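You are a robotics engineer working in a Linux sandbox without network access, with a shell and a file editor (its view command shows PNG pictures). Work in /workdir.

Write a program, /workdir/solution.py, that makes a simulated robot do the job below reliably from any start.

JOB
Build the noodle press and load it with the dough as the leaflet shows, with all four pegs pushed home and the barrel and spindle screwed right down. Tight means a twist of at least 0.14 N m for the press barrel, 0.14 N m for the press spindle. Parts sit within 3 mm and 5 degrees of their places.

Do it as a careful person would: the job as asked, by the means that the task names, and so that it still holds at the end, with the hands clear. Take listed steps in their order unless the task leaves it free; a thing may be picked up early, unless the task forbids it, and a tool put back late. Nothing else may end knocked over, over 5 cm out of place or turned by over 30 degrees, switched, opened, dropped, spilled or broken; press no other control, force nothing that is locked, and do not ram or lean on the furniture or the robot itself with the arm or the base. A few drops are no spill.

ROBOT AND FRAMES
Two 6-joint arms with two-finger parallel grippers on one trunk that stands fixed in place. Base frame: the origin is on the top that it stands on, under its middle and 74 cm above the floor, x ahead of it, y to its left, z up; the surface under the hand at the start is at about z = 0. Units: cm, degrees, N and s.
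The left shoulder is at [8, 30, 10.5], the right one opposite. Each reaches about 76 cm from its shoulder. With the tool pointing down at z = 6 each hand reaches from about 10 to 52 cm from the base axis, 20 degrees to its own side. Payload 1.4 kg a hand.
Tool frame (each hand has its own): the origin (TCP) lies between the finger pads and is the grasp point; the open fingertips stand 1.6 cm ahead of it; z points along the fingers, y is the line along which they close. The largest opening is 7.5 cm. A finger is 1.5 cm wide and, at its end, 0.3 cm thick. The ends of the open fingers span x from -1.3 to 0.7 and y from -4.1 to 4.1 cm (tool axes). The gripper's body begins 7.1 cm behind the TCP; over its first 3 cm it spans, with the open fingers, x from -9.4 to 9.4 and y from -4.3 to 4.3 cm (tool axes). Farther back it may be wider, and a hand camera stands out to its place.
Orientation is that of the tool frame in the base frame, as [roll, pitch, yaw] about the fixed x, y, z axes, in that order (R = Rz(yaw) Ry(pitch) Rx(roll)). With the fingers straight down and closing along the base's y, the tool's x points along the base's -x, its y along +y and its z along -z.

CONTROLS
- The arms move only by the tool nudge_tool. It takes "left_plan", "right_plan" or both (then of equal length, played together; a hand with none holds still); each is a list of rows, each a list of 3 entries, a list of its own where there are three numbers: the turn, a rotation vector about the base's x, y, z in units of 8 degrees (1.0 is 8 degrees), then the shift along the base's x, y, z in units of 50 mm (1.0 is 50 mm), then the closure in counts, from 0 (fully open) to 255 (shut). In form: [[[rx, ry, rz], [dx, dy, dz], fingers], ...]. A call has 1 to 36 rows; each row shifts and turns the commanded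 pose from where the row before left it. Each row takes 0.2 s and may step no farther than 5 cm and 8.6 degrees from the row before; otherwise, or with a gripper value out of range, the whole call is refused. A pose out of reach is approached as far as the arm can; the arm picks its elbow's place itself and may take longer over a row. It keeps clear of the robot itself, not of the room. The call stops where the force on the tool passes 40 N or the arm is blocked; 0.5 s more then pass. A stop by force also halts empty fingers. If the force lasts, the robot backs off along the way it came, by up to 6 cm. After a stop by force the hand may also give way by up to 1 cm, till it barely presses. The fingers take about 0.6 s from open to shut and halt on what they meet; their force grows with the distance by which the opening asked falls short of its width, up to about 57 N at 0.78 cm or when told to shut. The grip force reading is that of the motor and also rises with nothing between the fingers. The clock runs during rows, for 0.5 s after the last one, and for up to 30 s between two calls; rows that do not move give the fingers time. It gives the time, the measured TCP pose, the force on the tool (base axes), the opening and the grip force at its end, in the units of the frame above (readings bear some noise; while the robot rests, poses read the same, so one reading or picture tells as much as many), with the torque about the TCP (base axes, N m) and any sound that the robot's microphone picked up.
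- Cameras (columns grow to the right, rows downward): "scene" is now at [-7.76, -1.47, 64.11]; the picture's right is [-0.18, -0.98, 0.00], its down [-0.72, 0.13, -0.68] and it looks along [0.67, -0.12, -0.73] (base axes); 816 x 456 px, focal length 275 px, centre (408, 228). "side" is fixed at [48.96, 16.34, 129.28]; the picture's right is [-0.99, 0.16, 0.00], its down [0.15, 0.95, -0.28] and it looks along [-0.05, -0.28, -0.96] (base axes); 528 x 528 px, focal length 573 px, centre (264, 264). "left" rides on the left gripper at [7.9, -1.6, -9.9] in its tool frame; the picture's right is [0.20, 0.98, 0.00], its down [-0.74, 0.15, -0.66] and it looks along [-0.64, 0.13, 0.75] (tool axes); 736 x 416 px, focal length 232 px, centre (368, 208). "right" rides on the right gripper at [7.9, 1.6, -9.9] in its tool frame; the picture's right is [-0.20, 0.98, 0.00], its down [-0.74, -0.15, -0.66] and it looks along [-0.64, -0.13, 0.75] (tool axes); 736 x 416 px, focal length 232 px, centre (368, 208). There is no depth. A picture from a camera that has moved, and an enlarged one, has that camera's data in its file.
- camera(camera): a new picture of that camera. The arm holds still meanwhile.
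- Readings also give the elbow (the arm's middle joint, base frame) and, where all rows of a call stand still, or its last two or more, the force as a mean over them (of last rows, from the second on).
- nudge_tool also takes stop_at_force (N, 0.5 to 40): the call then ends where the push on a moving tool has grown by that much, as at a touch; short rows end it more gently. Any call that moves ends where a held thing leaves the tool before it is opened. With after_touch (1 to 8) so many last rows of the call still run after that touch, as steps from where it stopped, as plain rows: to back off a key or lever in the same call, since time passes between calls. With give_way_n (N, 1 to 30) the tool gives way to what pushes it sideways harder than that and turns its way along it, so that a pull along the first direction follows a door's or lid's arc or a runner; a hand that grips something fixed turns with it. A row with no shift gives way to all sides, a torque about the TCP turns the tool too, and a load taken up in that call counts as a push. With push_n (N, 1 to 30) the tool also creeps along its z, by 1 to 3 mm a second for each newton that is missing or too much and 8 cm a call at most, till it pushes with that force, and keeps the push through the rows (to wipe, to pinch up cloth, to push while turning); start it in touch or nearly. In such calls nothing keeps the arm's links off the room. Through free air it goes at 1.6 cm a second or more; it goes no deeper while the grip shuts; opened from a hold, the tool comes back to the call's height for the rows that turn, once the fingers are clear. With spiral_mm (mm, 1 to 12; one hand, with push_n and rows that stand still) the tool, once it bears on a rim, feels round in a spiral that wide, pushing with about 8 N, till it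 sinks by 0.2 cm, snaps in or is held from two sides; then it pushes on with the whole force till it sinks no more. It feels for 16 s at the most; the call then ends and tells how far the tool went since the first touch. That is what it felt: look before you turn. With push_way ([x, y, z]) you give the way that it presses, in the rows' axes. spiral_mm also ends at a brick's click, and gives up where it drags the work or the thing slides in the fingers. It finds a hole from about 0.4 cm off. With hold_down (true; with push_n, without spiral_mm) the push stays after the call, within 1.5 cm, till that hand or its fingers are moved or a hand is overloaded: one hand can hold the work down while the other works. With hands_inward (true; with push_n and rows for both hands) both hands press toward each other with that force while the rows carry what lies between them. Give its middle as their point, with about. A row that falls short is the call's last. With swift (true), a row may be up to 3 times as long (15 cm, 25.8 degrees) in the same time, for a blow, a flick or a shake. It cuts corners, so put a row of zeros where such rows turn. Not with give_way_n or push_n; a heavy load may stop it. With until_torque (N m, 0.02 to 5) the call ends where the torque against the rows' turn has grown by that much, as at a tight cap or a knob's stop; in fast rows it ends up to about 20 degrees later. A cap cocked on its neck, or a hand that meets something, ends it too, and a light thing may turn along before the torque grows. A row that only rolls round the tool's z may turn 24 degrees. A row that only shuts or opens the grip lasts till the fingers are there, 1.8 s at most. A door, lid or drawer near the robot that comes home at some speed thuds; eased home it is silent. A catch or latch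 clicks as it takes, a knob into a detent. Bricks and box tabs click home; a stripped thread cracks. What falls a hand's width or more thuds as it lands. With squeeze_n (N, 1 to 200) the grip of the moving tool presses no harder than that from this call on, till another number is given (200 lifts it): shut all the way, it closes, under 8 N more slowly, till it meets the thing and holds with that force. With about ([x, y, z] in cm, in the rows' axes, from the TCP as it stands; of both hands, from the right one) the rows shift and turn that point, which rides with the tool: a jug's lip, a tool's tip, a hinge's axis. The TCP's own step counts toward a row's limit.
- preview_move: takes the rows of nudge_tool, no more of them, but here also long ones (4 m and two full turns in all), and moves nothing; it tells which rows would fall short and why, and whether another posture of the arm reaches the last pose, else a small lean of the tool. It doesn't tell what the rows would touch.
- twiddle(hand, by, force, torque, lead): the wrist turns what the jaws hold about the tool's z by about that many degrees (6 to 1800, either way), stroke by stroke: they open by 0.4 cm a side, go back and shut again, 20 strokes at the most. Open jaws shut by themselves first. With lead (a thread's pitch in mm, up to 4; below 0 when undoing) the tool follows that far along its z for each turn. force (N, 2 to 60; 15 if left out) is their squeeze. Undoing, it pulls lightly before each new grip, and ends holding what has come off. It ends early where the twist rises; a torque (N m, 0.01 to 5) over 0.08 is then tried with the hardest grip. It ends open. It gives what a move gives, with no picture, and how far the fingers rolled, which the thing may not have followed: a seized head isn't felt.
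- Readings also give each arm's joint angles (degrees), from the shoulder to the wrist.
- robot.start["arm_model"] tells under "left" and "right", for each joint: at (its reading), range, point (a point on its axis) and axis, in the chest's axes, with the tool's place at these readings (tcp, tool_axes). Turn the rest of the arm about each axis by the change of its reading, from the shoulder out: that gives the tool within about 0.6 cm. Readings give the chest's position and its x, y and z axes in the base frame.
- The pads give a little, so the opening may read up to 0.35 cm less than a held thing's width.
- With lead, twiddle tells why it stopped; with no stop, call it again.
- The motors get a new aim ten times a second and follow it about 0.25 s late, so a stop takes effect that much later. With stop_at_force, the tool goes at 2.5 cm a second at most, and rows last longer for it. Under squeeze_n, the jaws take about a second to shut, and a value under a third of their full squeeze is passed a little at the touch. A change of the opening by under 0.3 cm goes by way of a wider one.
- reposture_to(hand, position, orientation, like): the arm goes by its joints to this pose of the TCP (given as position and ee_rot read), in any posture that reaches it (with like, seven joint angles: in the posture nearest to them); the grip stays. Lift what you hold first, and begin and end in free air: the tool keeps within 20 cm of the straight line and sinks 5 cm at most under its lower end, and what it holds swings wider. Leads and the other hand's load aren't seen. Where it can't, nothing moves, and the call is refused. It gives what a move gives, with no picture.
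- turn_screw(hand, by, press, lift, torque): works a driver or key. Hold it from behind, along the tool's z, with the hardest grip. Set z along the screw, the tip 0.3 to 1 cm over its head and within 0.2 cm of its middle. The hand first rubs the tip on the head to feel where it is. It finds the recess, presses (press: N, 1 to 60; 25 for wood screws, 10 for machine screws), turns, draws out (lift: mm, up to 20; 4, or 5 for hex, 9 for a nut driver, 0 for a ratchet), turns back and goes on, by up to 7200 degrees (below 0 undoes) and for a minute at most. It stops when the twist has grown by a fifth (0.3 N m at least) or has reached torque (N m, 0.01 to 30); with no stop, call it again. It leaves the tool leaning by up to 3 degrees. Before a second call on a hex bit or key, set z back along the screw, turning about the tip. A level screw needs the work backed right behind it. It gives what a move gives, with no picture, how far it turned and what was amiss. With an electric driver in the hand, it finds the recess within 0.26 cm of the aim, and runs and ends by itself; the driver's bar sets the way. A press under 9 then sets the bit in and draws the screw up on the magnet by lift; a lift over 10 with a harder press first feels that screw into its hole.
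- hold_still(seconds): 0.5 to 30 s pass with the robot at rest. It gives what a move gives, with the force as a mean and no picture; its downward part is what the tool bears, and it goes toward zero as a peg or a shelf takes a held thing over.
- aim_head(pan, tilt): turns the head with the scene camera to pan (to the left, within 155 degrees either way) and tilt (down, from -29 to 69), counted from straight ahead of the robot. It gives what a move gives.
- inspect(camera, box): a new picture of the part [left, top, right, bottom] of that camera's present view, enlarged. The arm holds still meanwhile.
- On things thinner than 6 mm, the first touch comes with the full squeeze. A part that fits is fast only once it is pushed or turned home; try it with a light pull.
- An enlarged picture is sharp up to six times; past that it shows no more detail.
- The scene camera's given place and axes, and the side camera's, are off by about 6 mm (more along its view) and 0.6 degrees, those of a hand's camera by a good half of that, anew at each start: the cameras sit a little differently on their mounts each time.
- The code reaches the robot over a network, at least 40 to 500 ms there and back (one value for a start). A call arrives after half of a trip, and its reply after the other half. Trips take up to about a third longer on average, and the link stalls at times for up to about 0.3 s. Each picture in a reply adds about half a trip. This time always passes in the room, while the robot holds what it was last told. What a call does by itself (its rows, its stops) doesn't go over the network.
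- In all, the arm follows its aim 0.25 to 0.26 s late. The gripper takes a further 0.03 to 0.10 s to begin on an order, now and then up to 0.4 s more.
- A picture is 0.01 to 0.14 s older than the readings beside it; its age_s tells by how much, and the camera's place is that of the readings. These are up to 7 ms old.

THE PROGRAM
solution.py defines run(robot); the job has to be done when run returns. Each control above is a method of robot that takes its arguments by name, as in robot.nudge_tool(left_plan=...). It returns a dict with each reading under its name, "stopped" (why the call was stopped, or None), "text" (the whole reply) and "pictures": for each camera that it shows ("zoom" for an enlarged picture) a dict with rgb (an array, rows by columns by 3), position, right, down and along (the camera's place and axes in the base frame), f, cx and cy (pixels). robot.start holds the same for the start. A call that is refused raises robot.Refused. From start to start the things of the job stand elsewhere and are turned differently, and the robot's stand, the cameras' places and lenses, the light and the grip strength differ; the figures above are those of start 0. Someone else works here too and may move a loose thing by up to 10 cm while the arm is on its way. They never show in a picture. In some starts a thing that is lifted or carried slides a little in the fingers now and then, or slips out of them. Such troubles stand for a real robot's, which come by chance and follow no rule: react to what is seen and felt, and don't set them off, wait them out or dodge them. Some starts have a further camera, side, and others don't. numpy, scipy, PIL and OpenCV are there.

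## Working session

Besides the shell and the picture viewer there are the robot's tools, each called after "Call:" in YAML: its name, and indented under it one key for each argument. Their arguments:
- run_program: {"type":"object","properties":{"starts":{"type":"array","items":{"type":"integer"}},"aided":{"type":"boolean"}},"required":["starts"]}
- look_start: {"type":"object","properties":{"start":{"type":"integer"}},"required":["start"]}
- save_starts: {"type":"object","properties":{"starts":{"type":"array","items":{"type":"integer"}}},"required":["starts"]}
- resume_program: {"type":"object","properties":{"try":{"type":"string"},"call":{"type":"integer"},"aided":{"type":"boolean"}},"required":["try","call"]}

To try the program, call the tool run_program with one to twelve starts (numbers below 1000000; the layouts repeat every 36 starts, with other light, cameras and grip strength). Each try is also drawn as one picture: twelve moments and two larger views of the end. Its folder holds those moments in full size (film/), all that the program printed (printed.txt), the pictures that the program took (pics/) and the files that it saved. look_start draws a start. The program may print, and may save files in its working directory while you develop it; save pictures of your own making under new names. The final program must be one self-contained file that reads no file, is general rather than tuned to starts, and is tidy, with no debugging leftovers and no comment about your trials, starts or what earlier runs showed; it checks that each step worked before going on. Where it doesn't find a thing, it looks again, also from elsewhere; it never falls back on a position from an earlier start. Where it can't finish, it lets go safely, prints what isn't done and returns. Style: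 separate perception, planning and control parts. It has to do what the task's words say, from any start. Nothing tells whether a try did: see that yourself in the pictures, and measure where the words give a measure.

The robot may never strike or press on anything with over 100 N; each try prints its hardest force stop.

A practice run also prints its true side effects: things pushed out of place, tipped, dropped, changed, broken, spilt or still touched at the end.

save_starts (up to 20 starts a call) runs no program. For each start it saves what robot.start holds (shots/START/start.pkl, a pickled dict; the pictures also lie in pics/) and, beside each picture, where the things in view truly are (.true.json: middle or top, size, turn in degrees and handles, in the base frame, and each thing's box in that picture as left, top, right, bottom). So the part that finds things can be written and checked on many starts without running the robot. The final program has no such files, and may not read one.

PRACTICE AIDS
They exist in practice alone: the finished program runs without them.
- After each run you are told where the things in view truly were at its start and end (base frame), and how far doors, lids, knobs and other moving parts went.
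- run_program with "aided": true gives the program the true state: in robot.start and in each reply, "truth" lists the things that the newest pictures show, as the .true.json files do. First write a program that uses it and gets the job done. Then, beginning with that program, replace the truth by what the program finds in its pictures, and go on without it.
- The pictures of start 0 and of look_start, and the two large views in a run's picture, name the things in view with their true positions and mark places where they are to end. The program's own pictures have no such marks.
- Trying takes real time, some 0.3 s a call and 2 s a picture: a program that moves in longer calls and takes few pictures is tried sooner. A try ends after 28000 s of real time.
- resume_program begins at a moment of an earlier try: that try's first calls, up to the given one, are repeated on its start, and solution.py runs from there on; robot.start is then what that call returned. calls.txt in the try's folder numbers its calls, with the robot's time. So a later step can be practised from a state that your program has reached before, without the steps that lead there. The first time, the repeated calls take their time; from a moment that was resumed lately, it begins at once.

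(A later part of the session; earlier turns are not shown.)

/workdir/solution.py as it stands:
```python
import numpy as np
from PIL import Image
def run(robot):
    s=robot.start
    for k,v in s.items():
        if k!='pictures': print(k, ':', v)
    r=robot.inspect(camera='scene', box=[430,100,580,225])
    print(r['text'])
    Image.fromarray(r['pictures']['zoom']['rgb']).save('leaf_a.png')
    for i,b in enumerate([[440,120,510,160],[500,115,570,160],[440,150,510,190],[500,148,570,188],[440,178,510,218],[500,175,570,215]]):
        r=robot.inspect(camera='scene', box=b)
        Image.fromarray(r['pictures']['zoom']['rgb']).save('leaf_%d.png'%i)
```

View /workdir/pics/all1.png

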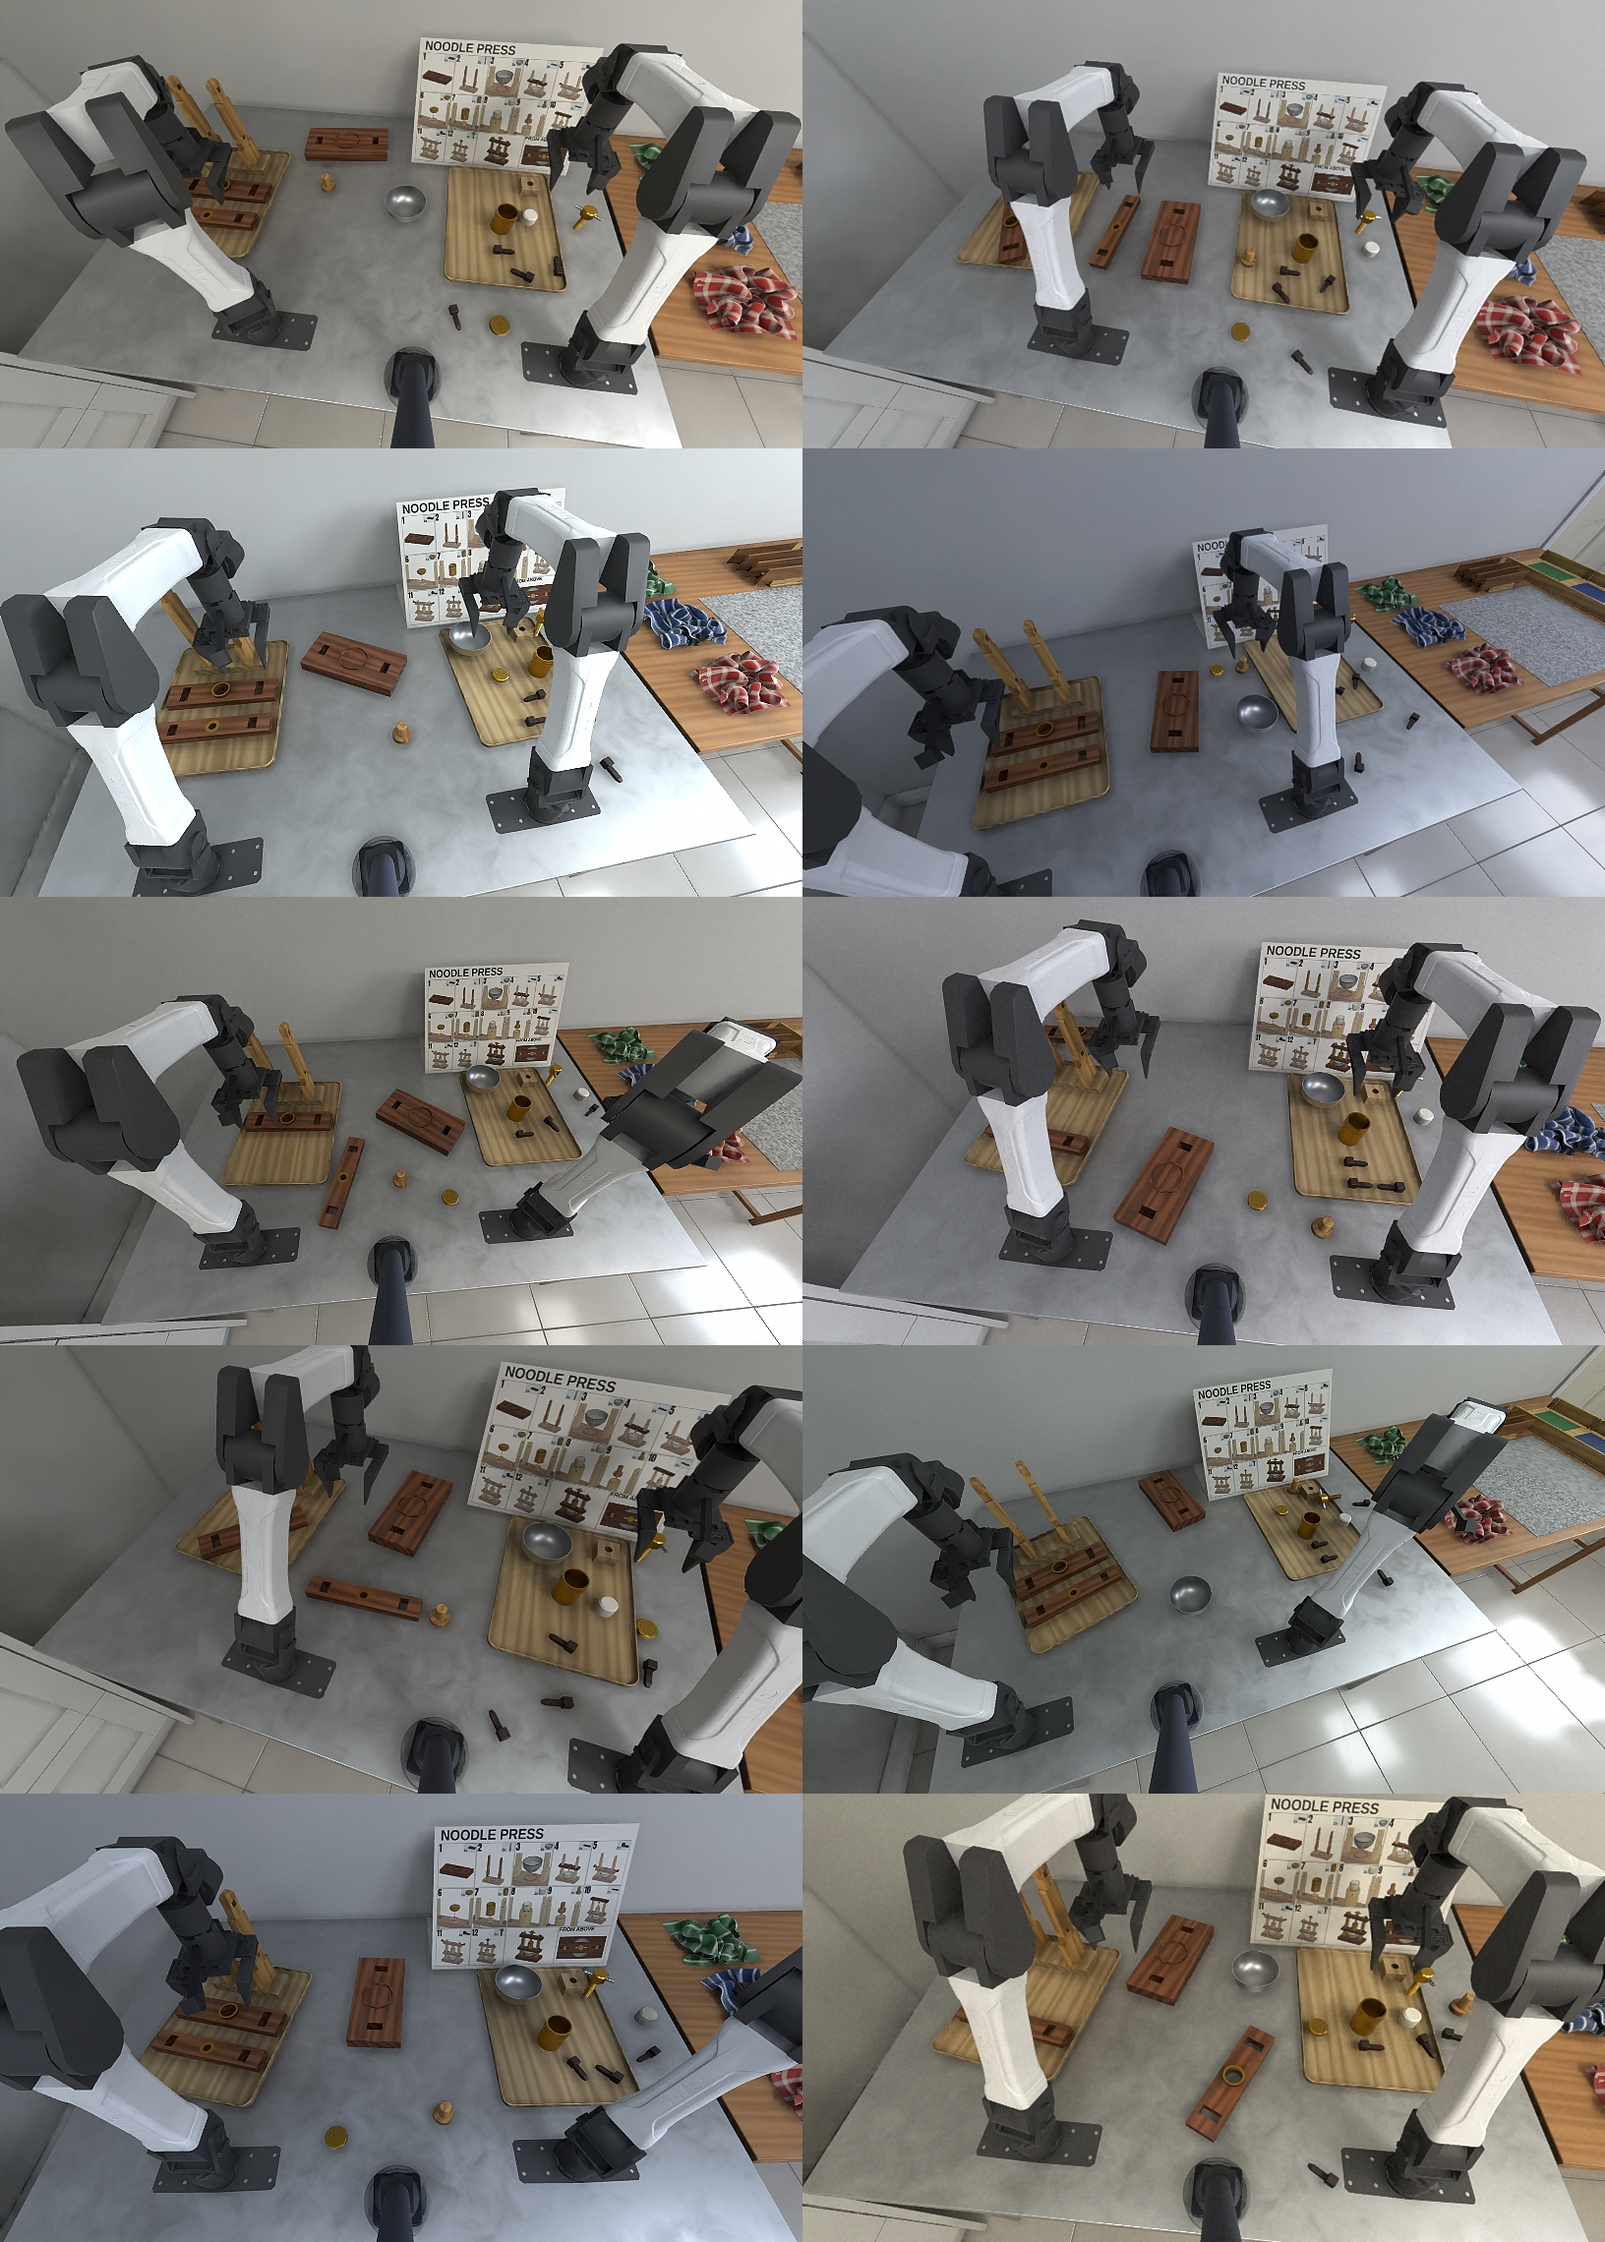

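```bash
mkdir -p /workdir/dev /workdir/src; cd /workdir; cat > dev/kin.py <<'E'
import numpy as np
from scipy.spatial.transform import Rotation as Rot
D=np.pi/180
def rx(a): c,s=np.cos(a*D),np.sin(a*D); return np.array([[1,0,0],[0,c,-s],[0,s,c]])
def ry(a): c,s=np.cos(a*D),np.sin(a*D); return np.array([[c,0,s],[0,1,0],[-s,0,c]])
def rz(a): c,s=np.cos(a*D),np.sin(a*D); return np.array([[c,-s,0],[s,c,0],[0,0,1]])
def rpy(e): return rz(e[2])@ry(e[1])@rx(e[0])
SG={'left':1,'right':-1}
LO=np.array([-148,-88,2,-88,2,-118.]);HI=np.array([173,118,175,88,178,118.])
L1=26.4;L2=np.hypot(24.5,6);A2=np.degrees(np.arctan2(6,24.5));L3=7.4;TCP=np.array([4.4,0,16.62])
def fk(h,q,full=False):
    s=SG[h]
    R=rz(-s*q[0]); p0=np.array([6,30*s,10.5])+R@[2,0,0]
    R=R@ry(q[1]); p1=p0+R@[0,0,L1]
    R=R@ry(q[2]); p2=p1+R@[-6,0,24.5]
    R=R@ry(q[3]); p3=p2+R@[0,0,L3]
    R=R@rx(-s*(q[4]-90))@rz(-s*q[5])
    p=p3+R@TCP
    return (p,R,[p0,p1,p2,p3]) if full else (p,R)
def ik(h,p,R):
    s=SG[h]
    w=p-R@TCP-[6,30*s,10.5]
    az=np.degrees(np.arctan2(w[1],w[0]))
    M=rz(-az)@R; z=M[:,2]
    b=np.degrees(np.arcsin(np.clip(-z[1],-1,1)))
    pit=np.degrees(np.arctan2(z[0],z[2]))
    if pit<-60: pit+=360
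    N=rx(-b)@ry(-pit)@M
    g=np.degrees(np.arctan2(N[1,0],N[0,0]))
    r=np.hypot(w[0],w[1])-2-L3*np.sin(pit*D); hh=w[2]-L3*np.cos(pit*D)
    d=np.hypot(r,hh); c=(d*d-L1*L1-L2*L2)/(2*L1*L2)
    if abs(c)>1: return None
    e=np.degrees(np.arccos(c))
    q1=np.degrees(np.arctan2(r,hh)-np.arctan2(L2*np.sin(e*D),L1+L2*np.cos(e*D)))
    return np.array([-s*az,q1,e+A2,pit-q1-e-A2,90-s*b,-s*g])
def margin(q):
    if q is None: return -99
    return min(np.min(q-LO),np.min(HI-q),q[2]-A2-10)
if __name__=='__main__':
    import pickle
    for k in range(8):
        s=pickle.load(open('/workdir/shots/%d/start.pkl'%k,'rb'))
        for h in SG:
            m=s['arm_model'][h]; q=np.delete(m['at'],2)
            p,R=fk(h,q)
            print(k,h,np.round(p-np.array(s[h+'_position']),2),np.round(Rot.from_matrix(R@rpy(s[h+'_ee_rot']).T).as_rotvec()/D,2),np.round(ik(h,p,R)-q,3), np.round(np.array(m['axis'])[[0,5,6]],1).tolist())
E
python3 dev/kin.py; python3 -c "
import cv2,scipy,numpy,PIL;print(cv2.__version__,scipy.__version__,numpy.__version__,PIL.__version__)
import importlib
for m in ['matplotlib','numba','torch','sklearn','skimage','mujoco']:
    try: importlib.import_module(m);print(m,'ok')
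    except Exception as e: print(m,'no')
"; which gcc cc; df -h /workdir
```

```text
0 left [-0.02  0.01 -0.01] [-0.02 -0.02 -0.04] [-0. -0.  0. -0.  0. -0.] [[0.0, 0.0, -1.0], [1.0, -0.0, -0.0], [0.0, 0.0, 1.0]]
0 right [-0.01  0.01 -0.  ] [ 0.04  0.04 -0.01] [-0.  0. -0.  0.  0. -0.] [[0.0, 0.0, 1.0], [-0.5, 0.9, -0.0], [0.0, -0.0, -1.0]]
1 left [0.01 0.01 0.01] [ 0.02 -0.05  0.01] [ 0. -0.  0.  0.  0.  0.] [[0.0, 0.0, -1.0], [1.0, -0.0, -0.0], [0.0, 0.0, 1.0]]
1 right [-0.02  0.    0.  ] [-0.01 -0.04 -0.04] [ 0. -0.  0. -0.  0.  0.] [[0.0, 0.0, 1.0], [-1.0, -0.0, 0.0], [-0.0, 0.0, -1.0]]
2 left [-0.01 -0.01  0.01] [0.02 0.03 0.01] [-0.  0.  0. -0.  0. -0.] [[0.0, 0.0, -1.0], [1.0, -0.0, -0.0], [0.0, 0.0, 1.0]]
2 right [-0.01  0.01  0.01] [-0.06 -0.02 -0.02] [ 0. -0.  0.  0.  0. -0.] [[0.0, 0.0, 1.0], [-0.5, 0.9, -0.0], [-0.0, -0.0, -1.0]]
3 left [ 0.01 -0.01  0.01] [ 0.04 -0.03  0.05] [ 0. -0. -0.  0.  0.  0.] [[0.0, 0.0, -1.0], [1.0, -0.0, -0.0], [0.0, 0.0, 1.0]]
3 right [0.   0.   0.01] [0.01 0.01 0.03] [ 0. -0.  0. -0.  0.  0.] [[0.0, 0.0, 1.0], [-1.0, -0.0, 0.0], [-0.0, 0.0, -1.0]]
4 left [ 0.    0.01 -0.  ] [-0.04  0.01  0.01] [0. 0. 0. 0. 0. 0.] [[0.0, 0.0, -1.0], [1.0, -0.0, -0.0], [0.0, 0.0, 1.0]]
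4 right [ 0.01 -0.01 -0.  ] [0.02 0.   0.03] [ 0.  0.  0. -0.  0.  0.] [[0.0, 0.0, 1.0], [-1.0, -0.0, 0.0], [-0.0, 0.0, -1.0]]
5 left [-0.   -0.    0.02] [ 0.01 -0.04 -0.02] [ 0. -0.  0. -0.  0.  0.] [[0.0, 0.0, -1.0], [1.0, -0.0, -0.0], [0.0, 0.0, 1.0]]
5 right [-0. -0.  0.] [-0.05  0.02  0.03] [-0. -0.  0. -0.  0. -0.] [[0.0, 0.0, 1.0], [-1.0, -0.0, 0.0], [-0.0, 0.0, -1.0]]
6 left [ 0.01 -0.    0.  ] [ 0.01 -0.02  0.03] [ 0. -0.  0.  0.  0.  0.] [[0.0, 0.0, -1.0], [1.0, -0.0, -0.0], [0.0, 0.0, 1.0]]
6 right [-0.01 -0.   -0.01] [-0.   -0.03 -0.  ] [ 0.  0. -0.  0.  0. -0.] [[0.0, 0.0, 1.0], [-0.5, 0.9, -0.0], [-0.0, -0.0, -1.0]]
7 left [ 0.01 -0.01  0.01] [-0.02 -0.02 -0.03] [ 0. -0.  0. -0.  0.  0.] [[0.0, 0.0, -1.0], [1.0, -0.0, -0.0], [0.0, 0.0, 1.0]]
7 right [ 0.01 -0.   -0.  ] [0.   0.   0.02] [0. 0. 0. 0. 0. 0.] [[0.0, 0.0, 1.0], [-1.0, -0.0, 0.0], [-0.0, 0.0, -1.0]]
4.12.0 1.16.1 2.3.5 12.3.0
matplotlib no
numba no
torch no
sklearn no
skimage no
mujoco ok
Filesystem      Size  Used Avail Use% Mounted on
/dev/vda        252G  1.6G   80G   2% /which: no gcc in (/usr/local/sbin:/usr/local/bin:/usr/sbin:/usr/bin:/sbin:/bin)
which: no cc in (/usr/local/sbin:/usr/local/bin:/usr/sbin:/usr/bin:/sbin:/bin)
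```

```bash
cd /workdir; cat > dev/lib.py <<'E'
import time, pickle
from PIL import Image
np.set_printoptions(precision=2,suppress=True,linewidth=200)
def tool(az,tilt,roll=0,side=0):
    "tool leaning outward by tilt toward azimuth az"
    return rz(az)@ry(180-tilt)@rx(side)@rz(roll)
def rv(R): return Rot.from_matrix(R).as_rotvec()/D
def mat(v): return Rot.from_rotvec(np.array(v)*D).as_matrix()
def proj(c,P):
    P=np.atleast_2d(P)-c['position']
    z=P@c['along']
    return np.c_[c['cx']+c['f']*(P@c['right'])/z,c['cy']+c['f']*(P@c['down'])/z]
class Rig:
    def __init__(s,robot):
        s.r=robot; s.last=robot.start; s.cams=dict(robot.start['pictures']); s.n=0
        s.cmd={h:s.pose(h) for h in SG}; s.grip={h:0 for h in SG}; s.log=[]
    def pose(s,h): return np.array(s.last[h+'_position']),rpy(s.last[h+'_ee_rot'])
    def q(s,h): return np.delete(s.last[h+'_joint angles'],2)
    def call(s,name,**k):
        t=time.time(); r=getattr(s.r,name)(**k); s.n+=1
        if 'left_position' in r: s.last=r
        for c,v in r['pictures'].items(): s.cams[c]=v
        s.dt=time.time()-t
        return r
    def path(s,h,poses,grip=None,**k):
        if grip is not None: s.grip[h]=grip
        rows=[]; p0,R0=s.cmd[h]
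        for p,R in poses:
            rows.append([(rv(R@R0.T)/8).tolist(),((p-p0)/5).tolist(),s.grip[h]]); p0,R0=p,R
        for i in range(0,len(rows),36):
            r=s.call('nudge_tool',**{h+'_plan':rows[i:i+36]},**k)
            if r['stopped']: break
        s.cmd[h]=(p0,R0)
        if r['stopped']: print('STOP',r['stopped']); s.cmd[h]=s.pose(h)
        return r
    def line(s,h,p,R=None,step=3,**k):
        p0,R0=s.cmd[h]; R=R0 if R is None else R; p=np.array(p,float)
        v=rv(R@R0.T); n=int(max(np.linalg.norm(p-p0)/step,np.linalg.norm(v)/7))+1
        return s.path(h,[(p0+(p-p0)*t,mat(v*t)@R0) for t in np.arange(1,n+1)/n],**k)
    def joint(s,h,q,**k):
        q0=ik(h,*s.cmd[h]); q=np.array(q,float); n=1
        while True:
            P=[fk(h,q0+(q-q0)*t) for t in np.arange(n+1)/n]
            if all(np.linalg.norm(a[0]-b[0])<4 and np.linalg.norm(rv(a[1]@b[1].T))<8 for a,b in zip(P,P[1:])): break
            n+=1
        return s.path(h,P[1:],**k)
    def go(s,h,p,R,**k):
        q=ik(h,np.array(p,float),R); assert margin(q)>0,(q,p)
        return s.joint(h,q,**k)
    def say(s,h,tag=''):
        p,R=s.pose(h); pc,Rc=s.cmd[h]; qc=ik(h,pc,Rc)
        print(tag,'#%d t%.0f'%(s.n,s.last['time']),h,'p',p,'dp',p-pc,'dr',rv(R@Rc.T),'dq',None if qc is None else s.q(h)-qc,'F',s.last[h+'_wrist_force'],'open',s.last[h+'_opening'],'real %.1f'%s.dt)
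    def zoom(s,cam,P,half,name=None):
        c=s.cams[cam]; u=proj(c,P)[0]; H,W=c['rgb'].shape[:2]
        hw=c['f']*half/np.dot(np.array(P)-c['position'],c['along']); hh=hw; hw=hh*W/H
        b=[max(0,u[0]-hw),max(0,u[1]-hh),min(W,u[0]+hw),min(H,u[1]+hh)]
        r=s.call('inspect',camera=cam,box=[int(round(x)) for x in b])
        if name: s.keep(name,r['pictures']['zoom'],cam)
        return r['pictures']['zoom']
    def keep(s,name,pic,cam=None):
        Image.fromarray(pic['rgb']).save(name+'.png')
        d={k:v for k,v in s.last.items() if k!='pictures'}
        pickle.dump(dict(pic=pic,read=d,cam=cam),open(name+'.pkl','wb'))
    def shot(s,cam,name=None):
        r=s.call('camera',camera=cam)
        if name: s.keep(name,r['pictures'][cam],cam)
        return r['pictures'][cam]
E
cat > dev/mk.sh <<'E'
#!/bin/sh
cd /workdir; cat dev/kin.py | sed '/^if __name__/,$d' > solution.py; cat dev/lib.py "$@" >> solution.py
E
chmod +x dev/mk.sh
cat > dev/sheet.py <<'E'
import sys
from PIL import Image
out,cols,scale=sys.argv[1],int(sys.argv[2]),float(sys.argv[3])
ims=[Image.open(f).convert('RGB') for f in sys.argv[4:]]
ims=[i.resize((int(i.width*scale),int(i.height*scale)),Image.LANCZOS) for i in ims]
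w=max(i.width for i in ims);h=max(i.height for i in ims)
o=Image.new('RGB',(cols*w,((len(ims)-1)//cols+1)*h))
for k,i in enumerate(ims): o.paste(i,((k%cols)*w,(k//cols)*h))
o.save(out)
E
cat > dev/e1.py <<'E'
def run(robot):
    g=Rig(robot)
    T={t['name']:t for t in robot.start['truth']}
    for nm,P,h in [('base',[55.2,-8.8,1.6],9),('posts',[48.5,18,14],14),('posttop',[48.5,18,22],6),('postmid',[48.5,18,12],7),('postbot',[48.5,18,4],7),('bedbeam',[35.5,19,2],9),('small',[40,-48,3],9),('spindle',[47.7,-65.7,3.9],8),('plunger',[24,-25.1,2.4],6)]:
        g.zoom('scene',P,h,'sc_'+nm); print(g.dt)
    for nm,P,h in [('base',[55.2,-8.8,1.6],13),('bedbeam',[35.5,19,2],13),('posts',[48.5,18,14],10),('small',[38,-48,3],13)]:
        g.zoom('side',P,h,'sd_'+nm)
    r=g.joint('right',[-30,-10,85,70,90,0]); print(r['text'],list(r['pictures'])); g.say('right')
    for i,(az,tilt,roll) in enumerate([(90,90,0),(90,90,-90),(45,40,0),(90,60,0)]):
        g.go('right',[22,-2,25],tool(az,tilt,roll)); g.say('right')
        g.shot('scene'); g.zoom('scene',g.pose('right')[0]-g.pose('right')[1][:,2]*8,14,'grip%d'%i)
        g.zoom('side',g.pose('right')[0]-g.pose('right')[1][:,2]*8,17,'grips%d'%i)
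        g.zoom('scene',g.pose('right')[0]-g.pose('right')[1][:,2]*2,5,'tip%d'%i)
    for k in range(3):
        r=g.path('right',[g.cmd['right']]); g.say('right','still')
    for d in [0.1]*6+[-0.1]*8:
        g.line('right',g.cmd['right'][0]+[d,0,0]); g.say('right','x')
    for d in [0.1]*6+[-0.1]*8:
        g.line('right',g.cmd['right'][0]+[0,0,d]); g.say('right','z')
    print(g.last['text'])
E
dev/mk.sh dev/e1.py
```

```text
(no output)
```

Call:
run_program:
  starts: [0]
  aided: true

```text
start 0: the program ran to its end; ended at 56 s after 65 calls; force stops 0; side effects: none; picture: runs/004_start0/film.png
truly, at the start (base frame, cm): press base middle [55.2, -8.8, 1.6], turned 91.0 degrees; press post middle [48.8, 22.8, 13.3], turned -94.0 degrees; press post middle [48.2, 13.8, 13.3], turned -94.0 degrees; steel bowl middle [46.7, -42.0, 2.7], turned -90.0 degrees; press bed middle [39.0, 19.0, 1.8], turned -94.0 degrees; noodle die middle [47.9, -24.3, 0.8], turned 87.0 degrees; rice dough middle [33.8, -54.2, 1.9], turned 6.0 degrees; press plunger middle [24.0, -25.1, 2.4], turned -163.0 degrees; press beam middle [31.8, 18.9, 1.5], turned -92.0 degrees; press peg middle [28.2, -43.5, 1.4], turned 52.0 degrees; press peg middle [24.2, -50.4, 1.4], turned 31.0 degrees; press peg middle [14.5, -35.8, 0.9], turned 85.0 degrees; press peg middle [12.8, -56.0, 0.9], turned 31.0 degrees; press barrel middle [37.9, -44.9, 3.6], turned -89.0 degrees; press spindle middle [47.7, -65.7, 3.9], turned -16.0 degrees; frame tray middle [37.5, 19.1, 1.4], turned -94.0 degrees
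truly, at the end (base frame, cm): press base middle [55.2, -8.8, 1.6], turned 91.0 degrees; press post middle [48.8, 22.8, 13.3], turned -94.0 degrees; press post middle [48.2, 13.8, 13.3], turned -94.0 degrees; steel bowl middle [46.7, -42.0, 2.7], turned -90.0 degrees; press bed middle [39.0, 19.0, 1.8], turned -94.0 degrees; noodle die middle [47.9, -24.3, 0.8], turned 87.0 degrees; rice dough middle [33.8, -54.2, 1.9], turned 6.0 degrees; press plunger middle [24.0, -25.1, 2.4], turned -163.0 degrees; press beam middle [31.8, 18.9, 1.5], turned -92.0 degrees; press peg middle [28.2, -43.5, 1.4], turned 52.0 degrees; press peg middle [24.2, -50.4, 1.4], turned 31.0 degrees; press peg middle [14.5, -35.8, 0.9], turned 85.0 degrees; press peg middle [12.8, -56.0, 0.9], turned 31.0 degrees; press barrel middle [37.9, -44.9, 3.6], turned -89.0 degrees; press spindle middle [47.7, -65.7, 3.9], turned -16.0 degrees; frame tray middle [37.5, 19.1, 1.4], turned -94.0 degrees
0.16] dr [-0.1  -0.25 -0.13] dq [ 0.09 -0.11  0.4  -0.22  0.35 -0.14] F [-0.1, -0.3, -0.3] open 7.5 real 0.5
z #56 t48 right p [21.85 -2.01 25.4 ] dp [ 0.05 -0.01 -0.1 ] dr [-0.1  -0.3  -0.12] dq [ 0.09 -0.17  0.27 -0.23  0.35 -0.14] F [0.2, -1.3, -0.7] open 7.5 real 0.5
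z #57 t49 right p [21.86 -2.02 25.47] dp [ 0.06 -0.02 -0.13] dr [-0.1  -0.25 -0.13] dq [ 0.09 -0.23  0.35 -0.24  0.35 -0.14] F [-0.9, -0.2, -1.1] open 7.5 real 0.5
z #58 t49 right p [21.83 -2.01 25.47] dp [ 0.03 -0.01 -0.03] dr [-0.1  -0.25 -0.13] dq [ 0.09 -0.17  0.07 -0.03  0.35 -0.04] F [-0.7, 0.4, -0.3] open 7.5 real 1.1
z #59 t50 right p [21.82 -2.01 25.47] dp [ 0.02 -0.01  0.07] dr [-0.1  -0.25 -0.13] dq [ 0.19 -0.11 -0.2   0.18  0.35 -0.04] F [-0.3, -0.3, 0.1] open 7.5 real 0.6
z #60 t51 right p [21.82 -2.06 25.4 ] dp [ 0.02 -0.06  0.1 ] dr [-0.2  -0.2  -0.15] dq [ 0.09 -0.05 -0.27  0.29  0.35 -0.04] F [-0.1, 0.1, -0.4] open 7.5 real 0.6
z #61 t52 right p [21.9  -2.07 25.24] dp [ 0.1  -0.07  0.04] dr [-0.2  -0.15 -0.36] dq [-0.01  0.01 -0.25  0.31  0.35 -0.04] F [1.1, -0.1, -0.3] open 7.5 real 0.6
z #62 t53 right p [21.74 -2.03 25.05] dp [-0.06 -0.03 -0.05] dr [-0.3  -0.05 -0.09] dq [ 0.19 -0.03 -0.12  0.32  0.35 -0.04] F [1.7, -0.6, 0.5] open 7.5 real 0.6
z #63 t54 right p [21.83 -2.06 24.96] dp [ 0.03 -0.06 -0.04] dr [-0.3  -0.05 -0.19] dq [ 0.09  0.03 -0.19  0.33  0.35 -0.04] F [-0.3, 1.1, 0.5] open 7.5 real 0.6
z #64 t55 right p [21.75 -2.04 24.83] dp [-0.05 -0.04 -0.07] dr [-0.4  0.  -0.1] dq [ 0.19 -0.01 -0.16  0.44  0.35 -0.04] F [-0.1, 0.7, 0.7] open 7.5 real 1.2
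z #65 t56 right p [21.81 -2.04 24.71] dp [ 0.01 -0.04 -0.09] dr [-0.4   0.05 -0.21] dq [ 0.09  0.05 -0.13  0.46  0.35 -0.04] F [0.2, -0.4, -0.3] open 7.5 real 0.6
time: 55.5
left_position: [30.47, 29.67, 13.0]
left_ee_rot: [-179.8, -0.6, 179.9]
left_wrist_force: [0.7, -0.1, 0.0]
left_wrist_torque: [0.0, -0.01, 0.0]
left_opening: 7.5
left_finger_force: 0.0
left_joint angles: [0.5, 4.1, 0.0, 99.4, 77.1, 89.8, 0.5]
left_elbow: [9.87, 29.99, 36.8]
right_position: [21.81, -2.04, 24.71]
right_ee_rot: [179.9, 59.6, -90.3]
right_wrist_force: [0.2, -0.4, -0.3]
right_wrist_torque: [0.0, 0.0, 0.03]
right_opening: 7.5
right_finger_force: 0.1
right_joint angles: [45.1, -21.6, 0.0, 110.2, 41.0, 52.6, -26.6]
right_elbow: [0.6, -35.5, 35.09]
right joints allow a turn about the tool's z of: [150.0, -90.0]
chest position: [-0.0, 0.01, 10.5]
chest axes: [[1.0, 0.0, 0.0], [0.0, 1.0, 0.0], [0.0, 0.0, 1.0]]
head pan, tilt: [-10.1, 46.9]
```

```bash
cd /workdir/runs/002*; cat printed.txt | cut -c1-260; python3 ../../dev/sheet.py ../../pics/a.png 2 1 sc_base.png sc_posts.png sc_posttop.png sc_postmid.png sc_postbot.png sc_bedbeam.png sc_small.png sc_plunger.png
```

```text
bash: cd: /workdir/runs/002*: No such file or directory
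cat: printed.txt: No such file or directory
python3.13: can't open file '/workdir/../../dev/sheet.py': [Errno 2] No such file or directory
```

```bash
cd /workdir/runs/004*; cat printed.txt | cut -c1-200 | head -80; python3 ../../dev/sheet.py ../../pics/a.png 2 1 sc_base.png sc_posts.png sc_posttop.png sc_postmid.png sc_postbot.png sc_bedbeam.png sc_small.png sc_plunger.png;  python3 ../../dev/sheet.py ../../pics/b.png 2 1 grip0.png grip1.png grip2.png grip3.png tip0.png tip1.png
```

```text
1.3623046875
1.495396375656128
1.266296148300171
1.3895230293273926
1.356651782989502
1.3713979721069336
1.403550624847412
1.445322036743164
1.2118213176727295
time: 8.3
left_position: [30.47, 29.67, 13.0]
left_ee_rot: [-179.8, -0.6, 179.9]
left_wrist_force: [-0.1, 0.0, 0.0]
left_wrist_torque: [0.01, -0.01, -0.01]
left_opening: 7.5
left_finger_force: 0.0
left_joint angles: [0.5, 4.1, 0.0, 99.4, 77.1, 89.8, 0.5]
left_elbow: [9.87, 29.99, 36.8]
right_position: [31.57, -44.96, 26.45]
right_ee_rot: [-179.9, 34.6, 150.1]
right_wrist_force: [1.7, -0.5, 1.8]
right_wrist_torque: [0.03, -0.01, 0.03]
right_opening: 7.5
right_finger_force: 0.1
right_joint angles: [-30.3, -9.8, 0.0, 84.6, 70.5, 89.9, -0.4]
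right_elbow: [3.88, -28.7, 36.5]
right joints allow a turn about the tool's z of: [120.0, -120.0]
chest position: [-0.0, 0.01, 10.5]
chest axes: [[1.0, 0.0, 0.0], [0.0, 1.0, 0.0], [0.0, 0.0, 1.0]]
head pan, tilt: [-10.1, 46.9] []
 #14 t8 right p [ 31.57 -44.96  26.45] dp [-0.15 -0.11  0.01] dr [0.13 0.39 0.04] dq [-0.3  0.2 -0.4  0.5 -0.1 -0.4] F [1.7, -0.5, 1.8] open 7.5 real 2.1
 #15 t12 right p [22.25 -2.1  24.84] dp [ 0.25 -0.1  -0.16] dr [-0.36  0.18 -0.5 ] dq [-0.42  0.14 -0.12  0.58  0.08 -0.3 ] F [0.2, -0.2, -1.8] open 7.5 real 3.5
 #20 t17 right p [22.11 -2.02 25.06] dp [ 0.11 -0.02  0.06] dr [-0.3  0.6 -0.3] dq [-0.15 -0.14 -0.56  1.19  0.15  0.2 ] F [0.7, 0.8, 1.0] open 7.5 real 2.4
 #25 t23 right p [22.04 -2.09 24.94] dp [ 0.04 -0.09 -0.06] dr [-0.18 -0.04  0.27] dq [-0.22 -0.1   0.15 -0.02 -0.27 -0.48] F [-0.1, 0.3, 0.9] open 7.5 real 3.2
 #30 t27 right p [21.9  -1.99 25.  ] dp [-0.1   0.01  0.  ] dr [-0.5   0.1  -0.33] dq [ 0.45  0.09 -0.34  0.45  0.73  0.34] F [-0.9, 0.5, 1.1] open 7.5 real 1.5
still #35 t30 right p [21.9  -2.   24.99] dp [-0.1   0.   -0.01] dr [-0.5   0.15 -0.34] dq [ 0.45  0.09 -0.34  0.55  0.73  0.34] F [-0.1, 0.3, -0.5] open 7.5 real 0.7
still #36 t30 right p [21.9  -2.   24.98] dp [-0.1   0.   -0.02] dr [-0.5   0.15 -0.34] dq [ 0.45  0.09 -0.34  0.55  0.73  0.34] F [0.7, 0.7, 0.6] open 7.5 real 0.5
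still #37 t31 right p [21.9  -2.   24.98] dp [-0.1   0.   -0.02] dr [-0.5   0.15 -0.34] dq [ 0.45  0.09 -0.24  0.55  0.73  0.34] F [-1.3, 0.1, 0.3] open 7.5 real 0.5
x #38 t32 right p [22.04 -2.02 24.99] dp [-0.06 -0.02 -0.01] dr [-0.4  0.  -0.3] dq [ 0.33 -0.08 -0.12  0.4   0.67  0.29] F [0.0, 0.5, 0.0] open 7.5 real 0.7
x #39 t33 right p [22.09 -2.05 25.  ] dp [-0.11 -0.05  0.  ] dr [-0.3  -0.05 -0.39] dq [ 0.4  -0.25  0.01  0.36  0.71  0.33] F [-0.6, 0.5, 0.1] open 7.5 real 0.6
x #40 t34 right p [22.18 -2.08 24.91] dp [-0.12 -0.08 -0.09] dr [-0.4   0.05 -0.31] dq [ 0.28 -0.22  0.13  0.32  0.64  0.28] F [-0.1, -0.1, -0.5] open 7.5 real 1.1
x #41 t35 right p [22.29 -2.08 24.88] dp [-0.11 -0.08 -0.12] dr [-0.4   0.05 -0.31] dq [ 0.26 -0.19  0.16  0.27  0.68  0.22] F [-0.5, 0.6, -0.1] open 7.5 real 0.6
x #42 t36 right p [22.39 -2.08 24.81] dp [-0.11 -0.08 -0.19] dr [-0.5   0.1  -0.33] dq [ 0.33 -0.16  0.29  0.13  0.61  0.26] F [-0.2, -0.6, -0.8] open 7.5 real 0.6
x #43 t36 right p [22.47 -2.08 24.74] dp [-0.13 -0.08 -0.26] dr [-0.5   0.15 -0.24] dq [ 0.3  -0.24  0.42  0.08  0.64  0.2 ] F [-0.3, 0.3, -0.5] open 7.5 real 0.7
x #44 t37 right p [22.42 -2.04 24.79] dp [-0.08 -0.04 -0.21] dr [-0.5   0.1  -0.23] dq [ 0.23 -0.06  0.19  0.13  0.51  0.16] F [-0.6, -0.4, 0.2] open 7.5 real 0.6
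x #45 t38 right p [22.41 -2.04 24.81] dp [ 0.01 -0.04 -0.19] dr [-0.5   0.1  -0.23] dq [0.06 0.11 0.06 0.27 0.38 0.02] F [0.3, 1.3, 0.5] open 7.5 real 0.5
x #46 t39 right p [22.37 -2.02 24.85] dp [ 0.07 -0.02 -0.15] dr [-0.4   0.1  -0.03] dq [ 0.08  0.18 -0.07  0.32  0.24 -0.12] F [0.4, 0.2, -0.5] open 7.5 real 1.0
x #47 t40 right p [22.24 -1.98 24.97] dp [ 0.04  0.02 -0.03] dr [-0.3  -0.1  -0.07] dq [ 0.1   0.15 -0.19  0.16  0.31 -0.07] F [1.0, 0.2, 0.9] open 7.5 real 0.5
x #48 t41 right p [22.21 -2.02 25.04] dp [ 0.11 -0.02  0.04] dr [-0.2  -0.2  -0.15] dq [-0.07  0.12 -0.32  0.2   0.17 -0.21] F [0.4, 0.2, 0.0] open 7.5 real 0.5
x #49 t42 right p [22.09 -2.06 24.99] dp [ 0.09 -0.06 -0.01] dr [-0.2  -0.15 -0.06] dq [-0.15  0.09 -0.14  0.25  0.13 -0.26] F [0.4, 1.0, 0.9] open 7.5 real 0.5
x #50 t42 right p [22.   -2.02 25.03] dp [ 0.1  -0.02  0.03] dr [-0.2  -0.1  -0.07] dq [-0.03  0.16 -0.27  0.29  0.19 -0.2 ] F [-0.9, 1.3, -0.8] open 7.5 real 0.5
x #51 t43 right p [21.85 -2.   24.92] dp [ 0.05  0.   -0.08] dr [-0.3  -0.05  0.01] dq [ 0.09  0.23 -0.09  0.23  0.25 -0.14] F [1.2, 0.4, 0.3] open 7.5 real 0.5
z #52 t44 right p [21.83 -1.99 24.92] dp [ 0.03  0.01 -0.18] dr [-0.3  -0.05 -0.09] dq [ 0.09  0.17  0.08  0.02  0.25 -0.14] F [0.3, -0.2, -0.1] open 7.5 real 1.1
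z #53 t45 right p [21.83 -2.01 24.98] dp [ 0.03 -0.01 -0.22] dr [-0.3  -0.1  -0.07] dq [ 0.09  0.01  0.35 -0.09  0.25 -0.14] F [-0.4, 0.1, -1.0] open 7.5 real 0.5
z #54 t46 right p [21.81 -2.   25.13] dp [ 0.01  0.   -0.17] dr [-0.2  -0.15 -0.06] dq [ 0.19 -0.05  0.33 -0.21  0.35 -0.04] F [-0.1, 0.8, -0.5] open 7.5 real 0.5
z #55 t47 right p [21.85 -2.02 25.24] dp [ 0.05 -0.02 -0.16] dr [-0.1  -0.25 -0.13] dq [ 0.09 -0.11  0.4  -0.22  0.35 -0.14] F [-0.1, -0.3, -0.3] open 7.5 real 0.5
z #56 t48 right p [21.85 -2.01 25.4 ] dp [ 0.05 -0.01 -0.1 ] dr [-0.1  -0.3  -0.12] dq [ 0.09 -0.17  0.27 -0.23  0.35 -0.14] F [0.2, -1.3, -0.7] open 7.5 real 0.5
z #57 t49 right p [21.86 -2.02 25.47] dp [ 0.06 -0.02 -0.13] dr [-0.1  -0.25 -0.13] dq [ 0.09 -0.23  0.35 -0.24  0.35 -0.14] F [-0.9, -0.2, -1.1] open 7.5 real 0.5
z #58 t49 right p [21.83 -2.01 25.47] dp [ 0.03 -0.01 -0.03] dr [-0.1  -0.25 -0.13] dq [ 0.09 -0.17  0.07 -0.03  0.35 -0.04] F [-0.7, 0.4, -0.3] open 7.5 real 1.1
z #59 t50 right p [21.82 -2.01 25.47] dp [ 0.02 -0.01  0.07] dr [-0.1  -0.25 -0.13] dq [ 0.19 -0.11 -0.2   0.18  0.35 -0.04] F [-0.3, -0.3, 0.1] open 7.5 real 0.6
z #60 t51 right p [21.82 -2.06 25.4 ] dp [ 0.02 -0.06  0.1 ] dr [-0.2  -0.2  -0.15] dq [ 0.09 -0.05 -0.27  0.29  0.35 -0.04] F [-0.1, 0.1, -0.4] open 7.5 real 0.6
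z #61 t52 right p [21.9  -2.07 25.24] dp [ 0.1  -0.07  0.04] dr [-0.2  -0.15 -0.36] dq [-0.01  0.01 -0.25  0.31  0.35 -0.04] F [1.1, -0.1, -0.3] open 7.5 real 0.6
z #62 t53 right p [21.74 -2.03 25.05] dp [-0.06 -0.03 -0.05] dr [-0.3  -0.05 -0.09] dq [ 0.19 -0.03 -0.12  0.32  0.35 -0.04] F [1.7, -0.6, 0.5] open 7.5 real 0.6
z #63 t54 right p [21.83 -2.06 24.96] dp [ 0.03 -0.06 -0.04] dr [-0.3  -0.05 -0.19] dq [ 0.09  0.03 -0.19  0.33  0.35 -0.04] F [-0.3, 1.1, 0.5] open 7.5 real 0.6
z #64 t55 right p [21.75 -2.04 24.83] dp [-0.05 -0.04 -0.07] dr [-0.4  0.  -0.1] dq [ 0.19 -0.01 -0.16  0.44  0.35 -0.04] F [-0.1, 0.7, 0.7] open 7.5 real 1.2
z #65 t56 right p [21.81 -2.04 24.71] dp [ 0.01 -0.04 -0.09] dr [-0.4   0.05 -0.21] dq [ 0.09  0.05 -0.13  0.46  0.35 -0.04] F [0.2, -0.4, -0.3] open 7.5 real 0.6
time: 55.5
left_position: [30.47, 29.67, 13.0]
left_ee_rot: [-179.8, -0.6, 179.9]
left_wrist_force: [0.7, -0.1, 0.0]
left_wrist_torque: [0.0, -0.01, 0.0]
left_opening: 7.5
left_finger_force: 0.0
left_joint angles: [0.5, 4.1, 0.0, 99.4, 77.1, 89.8, 0.5]
left_elbow: [9.87, 29.99, 36.8]
right_position: [21.81, -2.04, 24.71]
right_ee_rot: [179.9, 59.6, -90.3]
right_wrist_force: [0.2, -0.4, -0.3]
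right_wrist_torque: [0.0, 0.0, 0.03]
right_opening: 7.5
```

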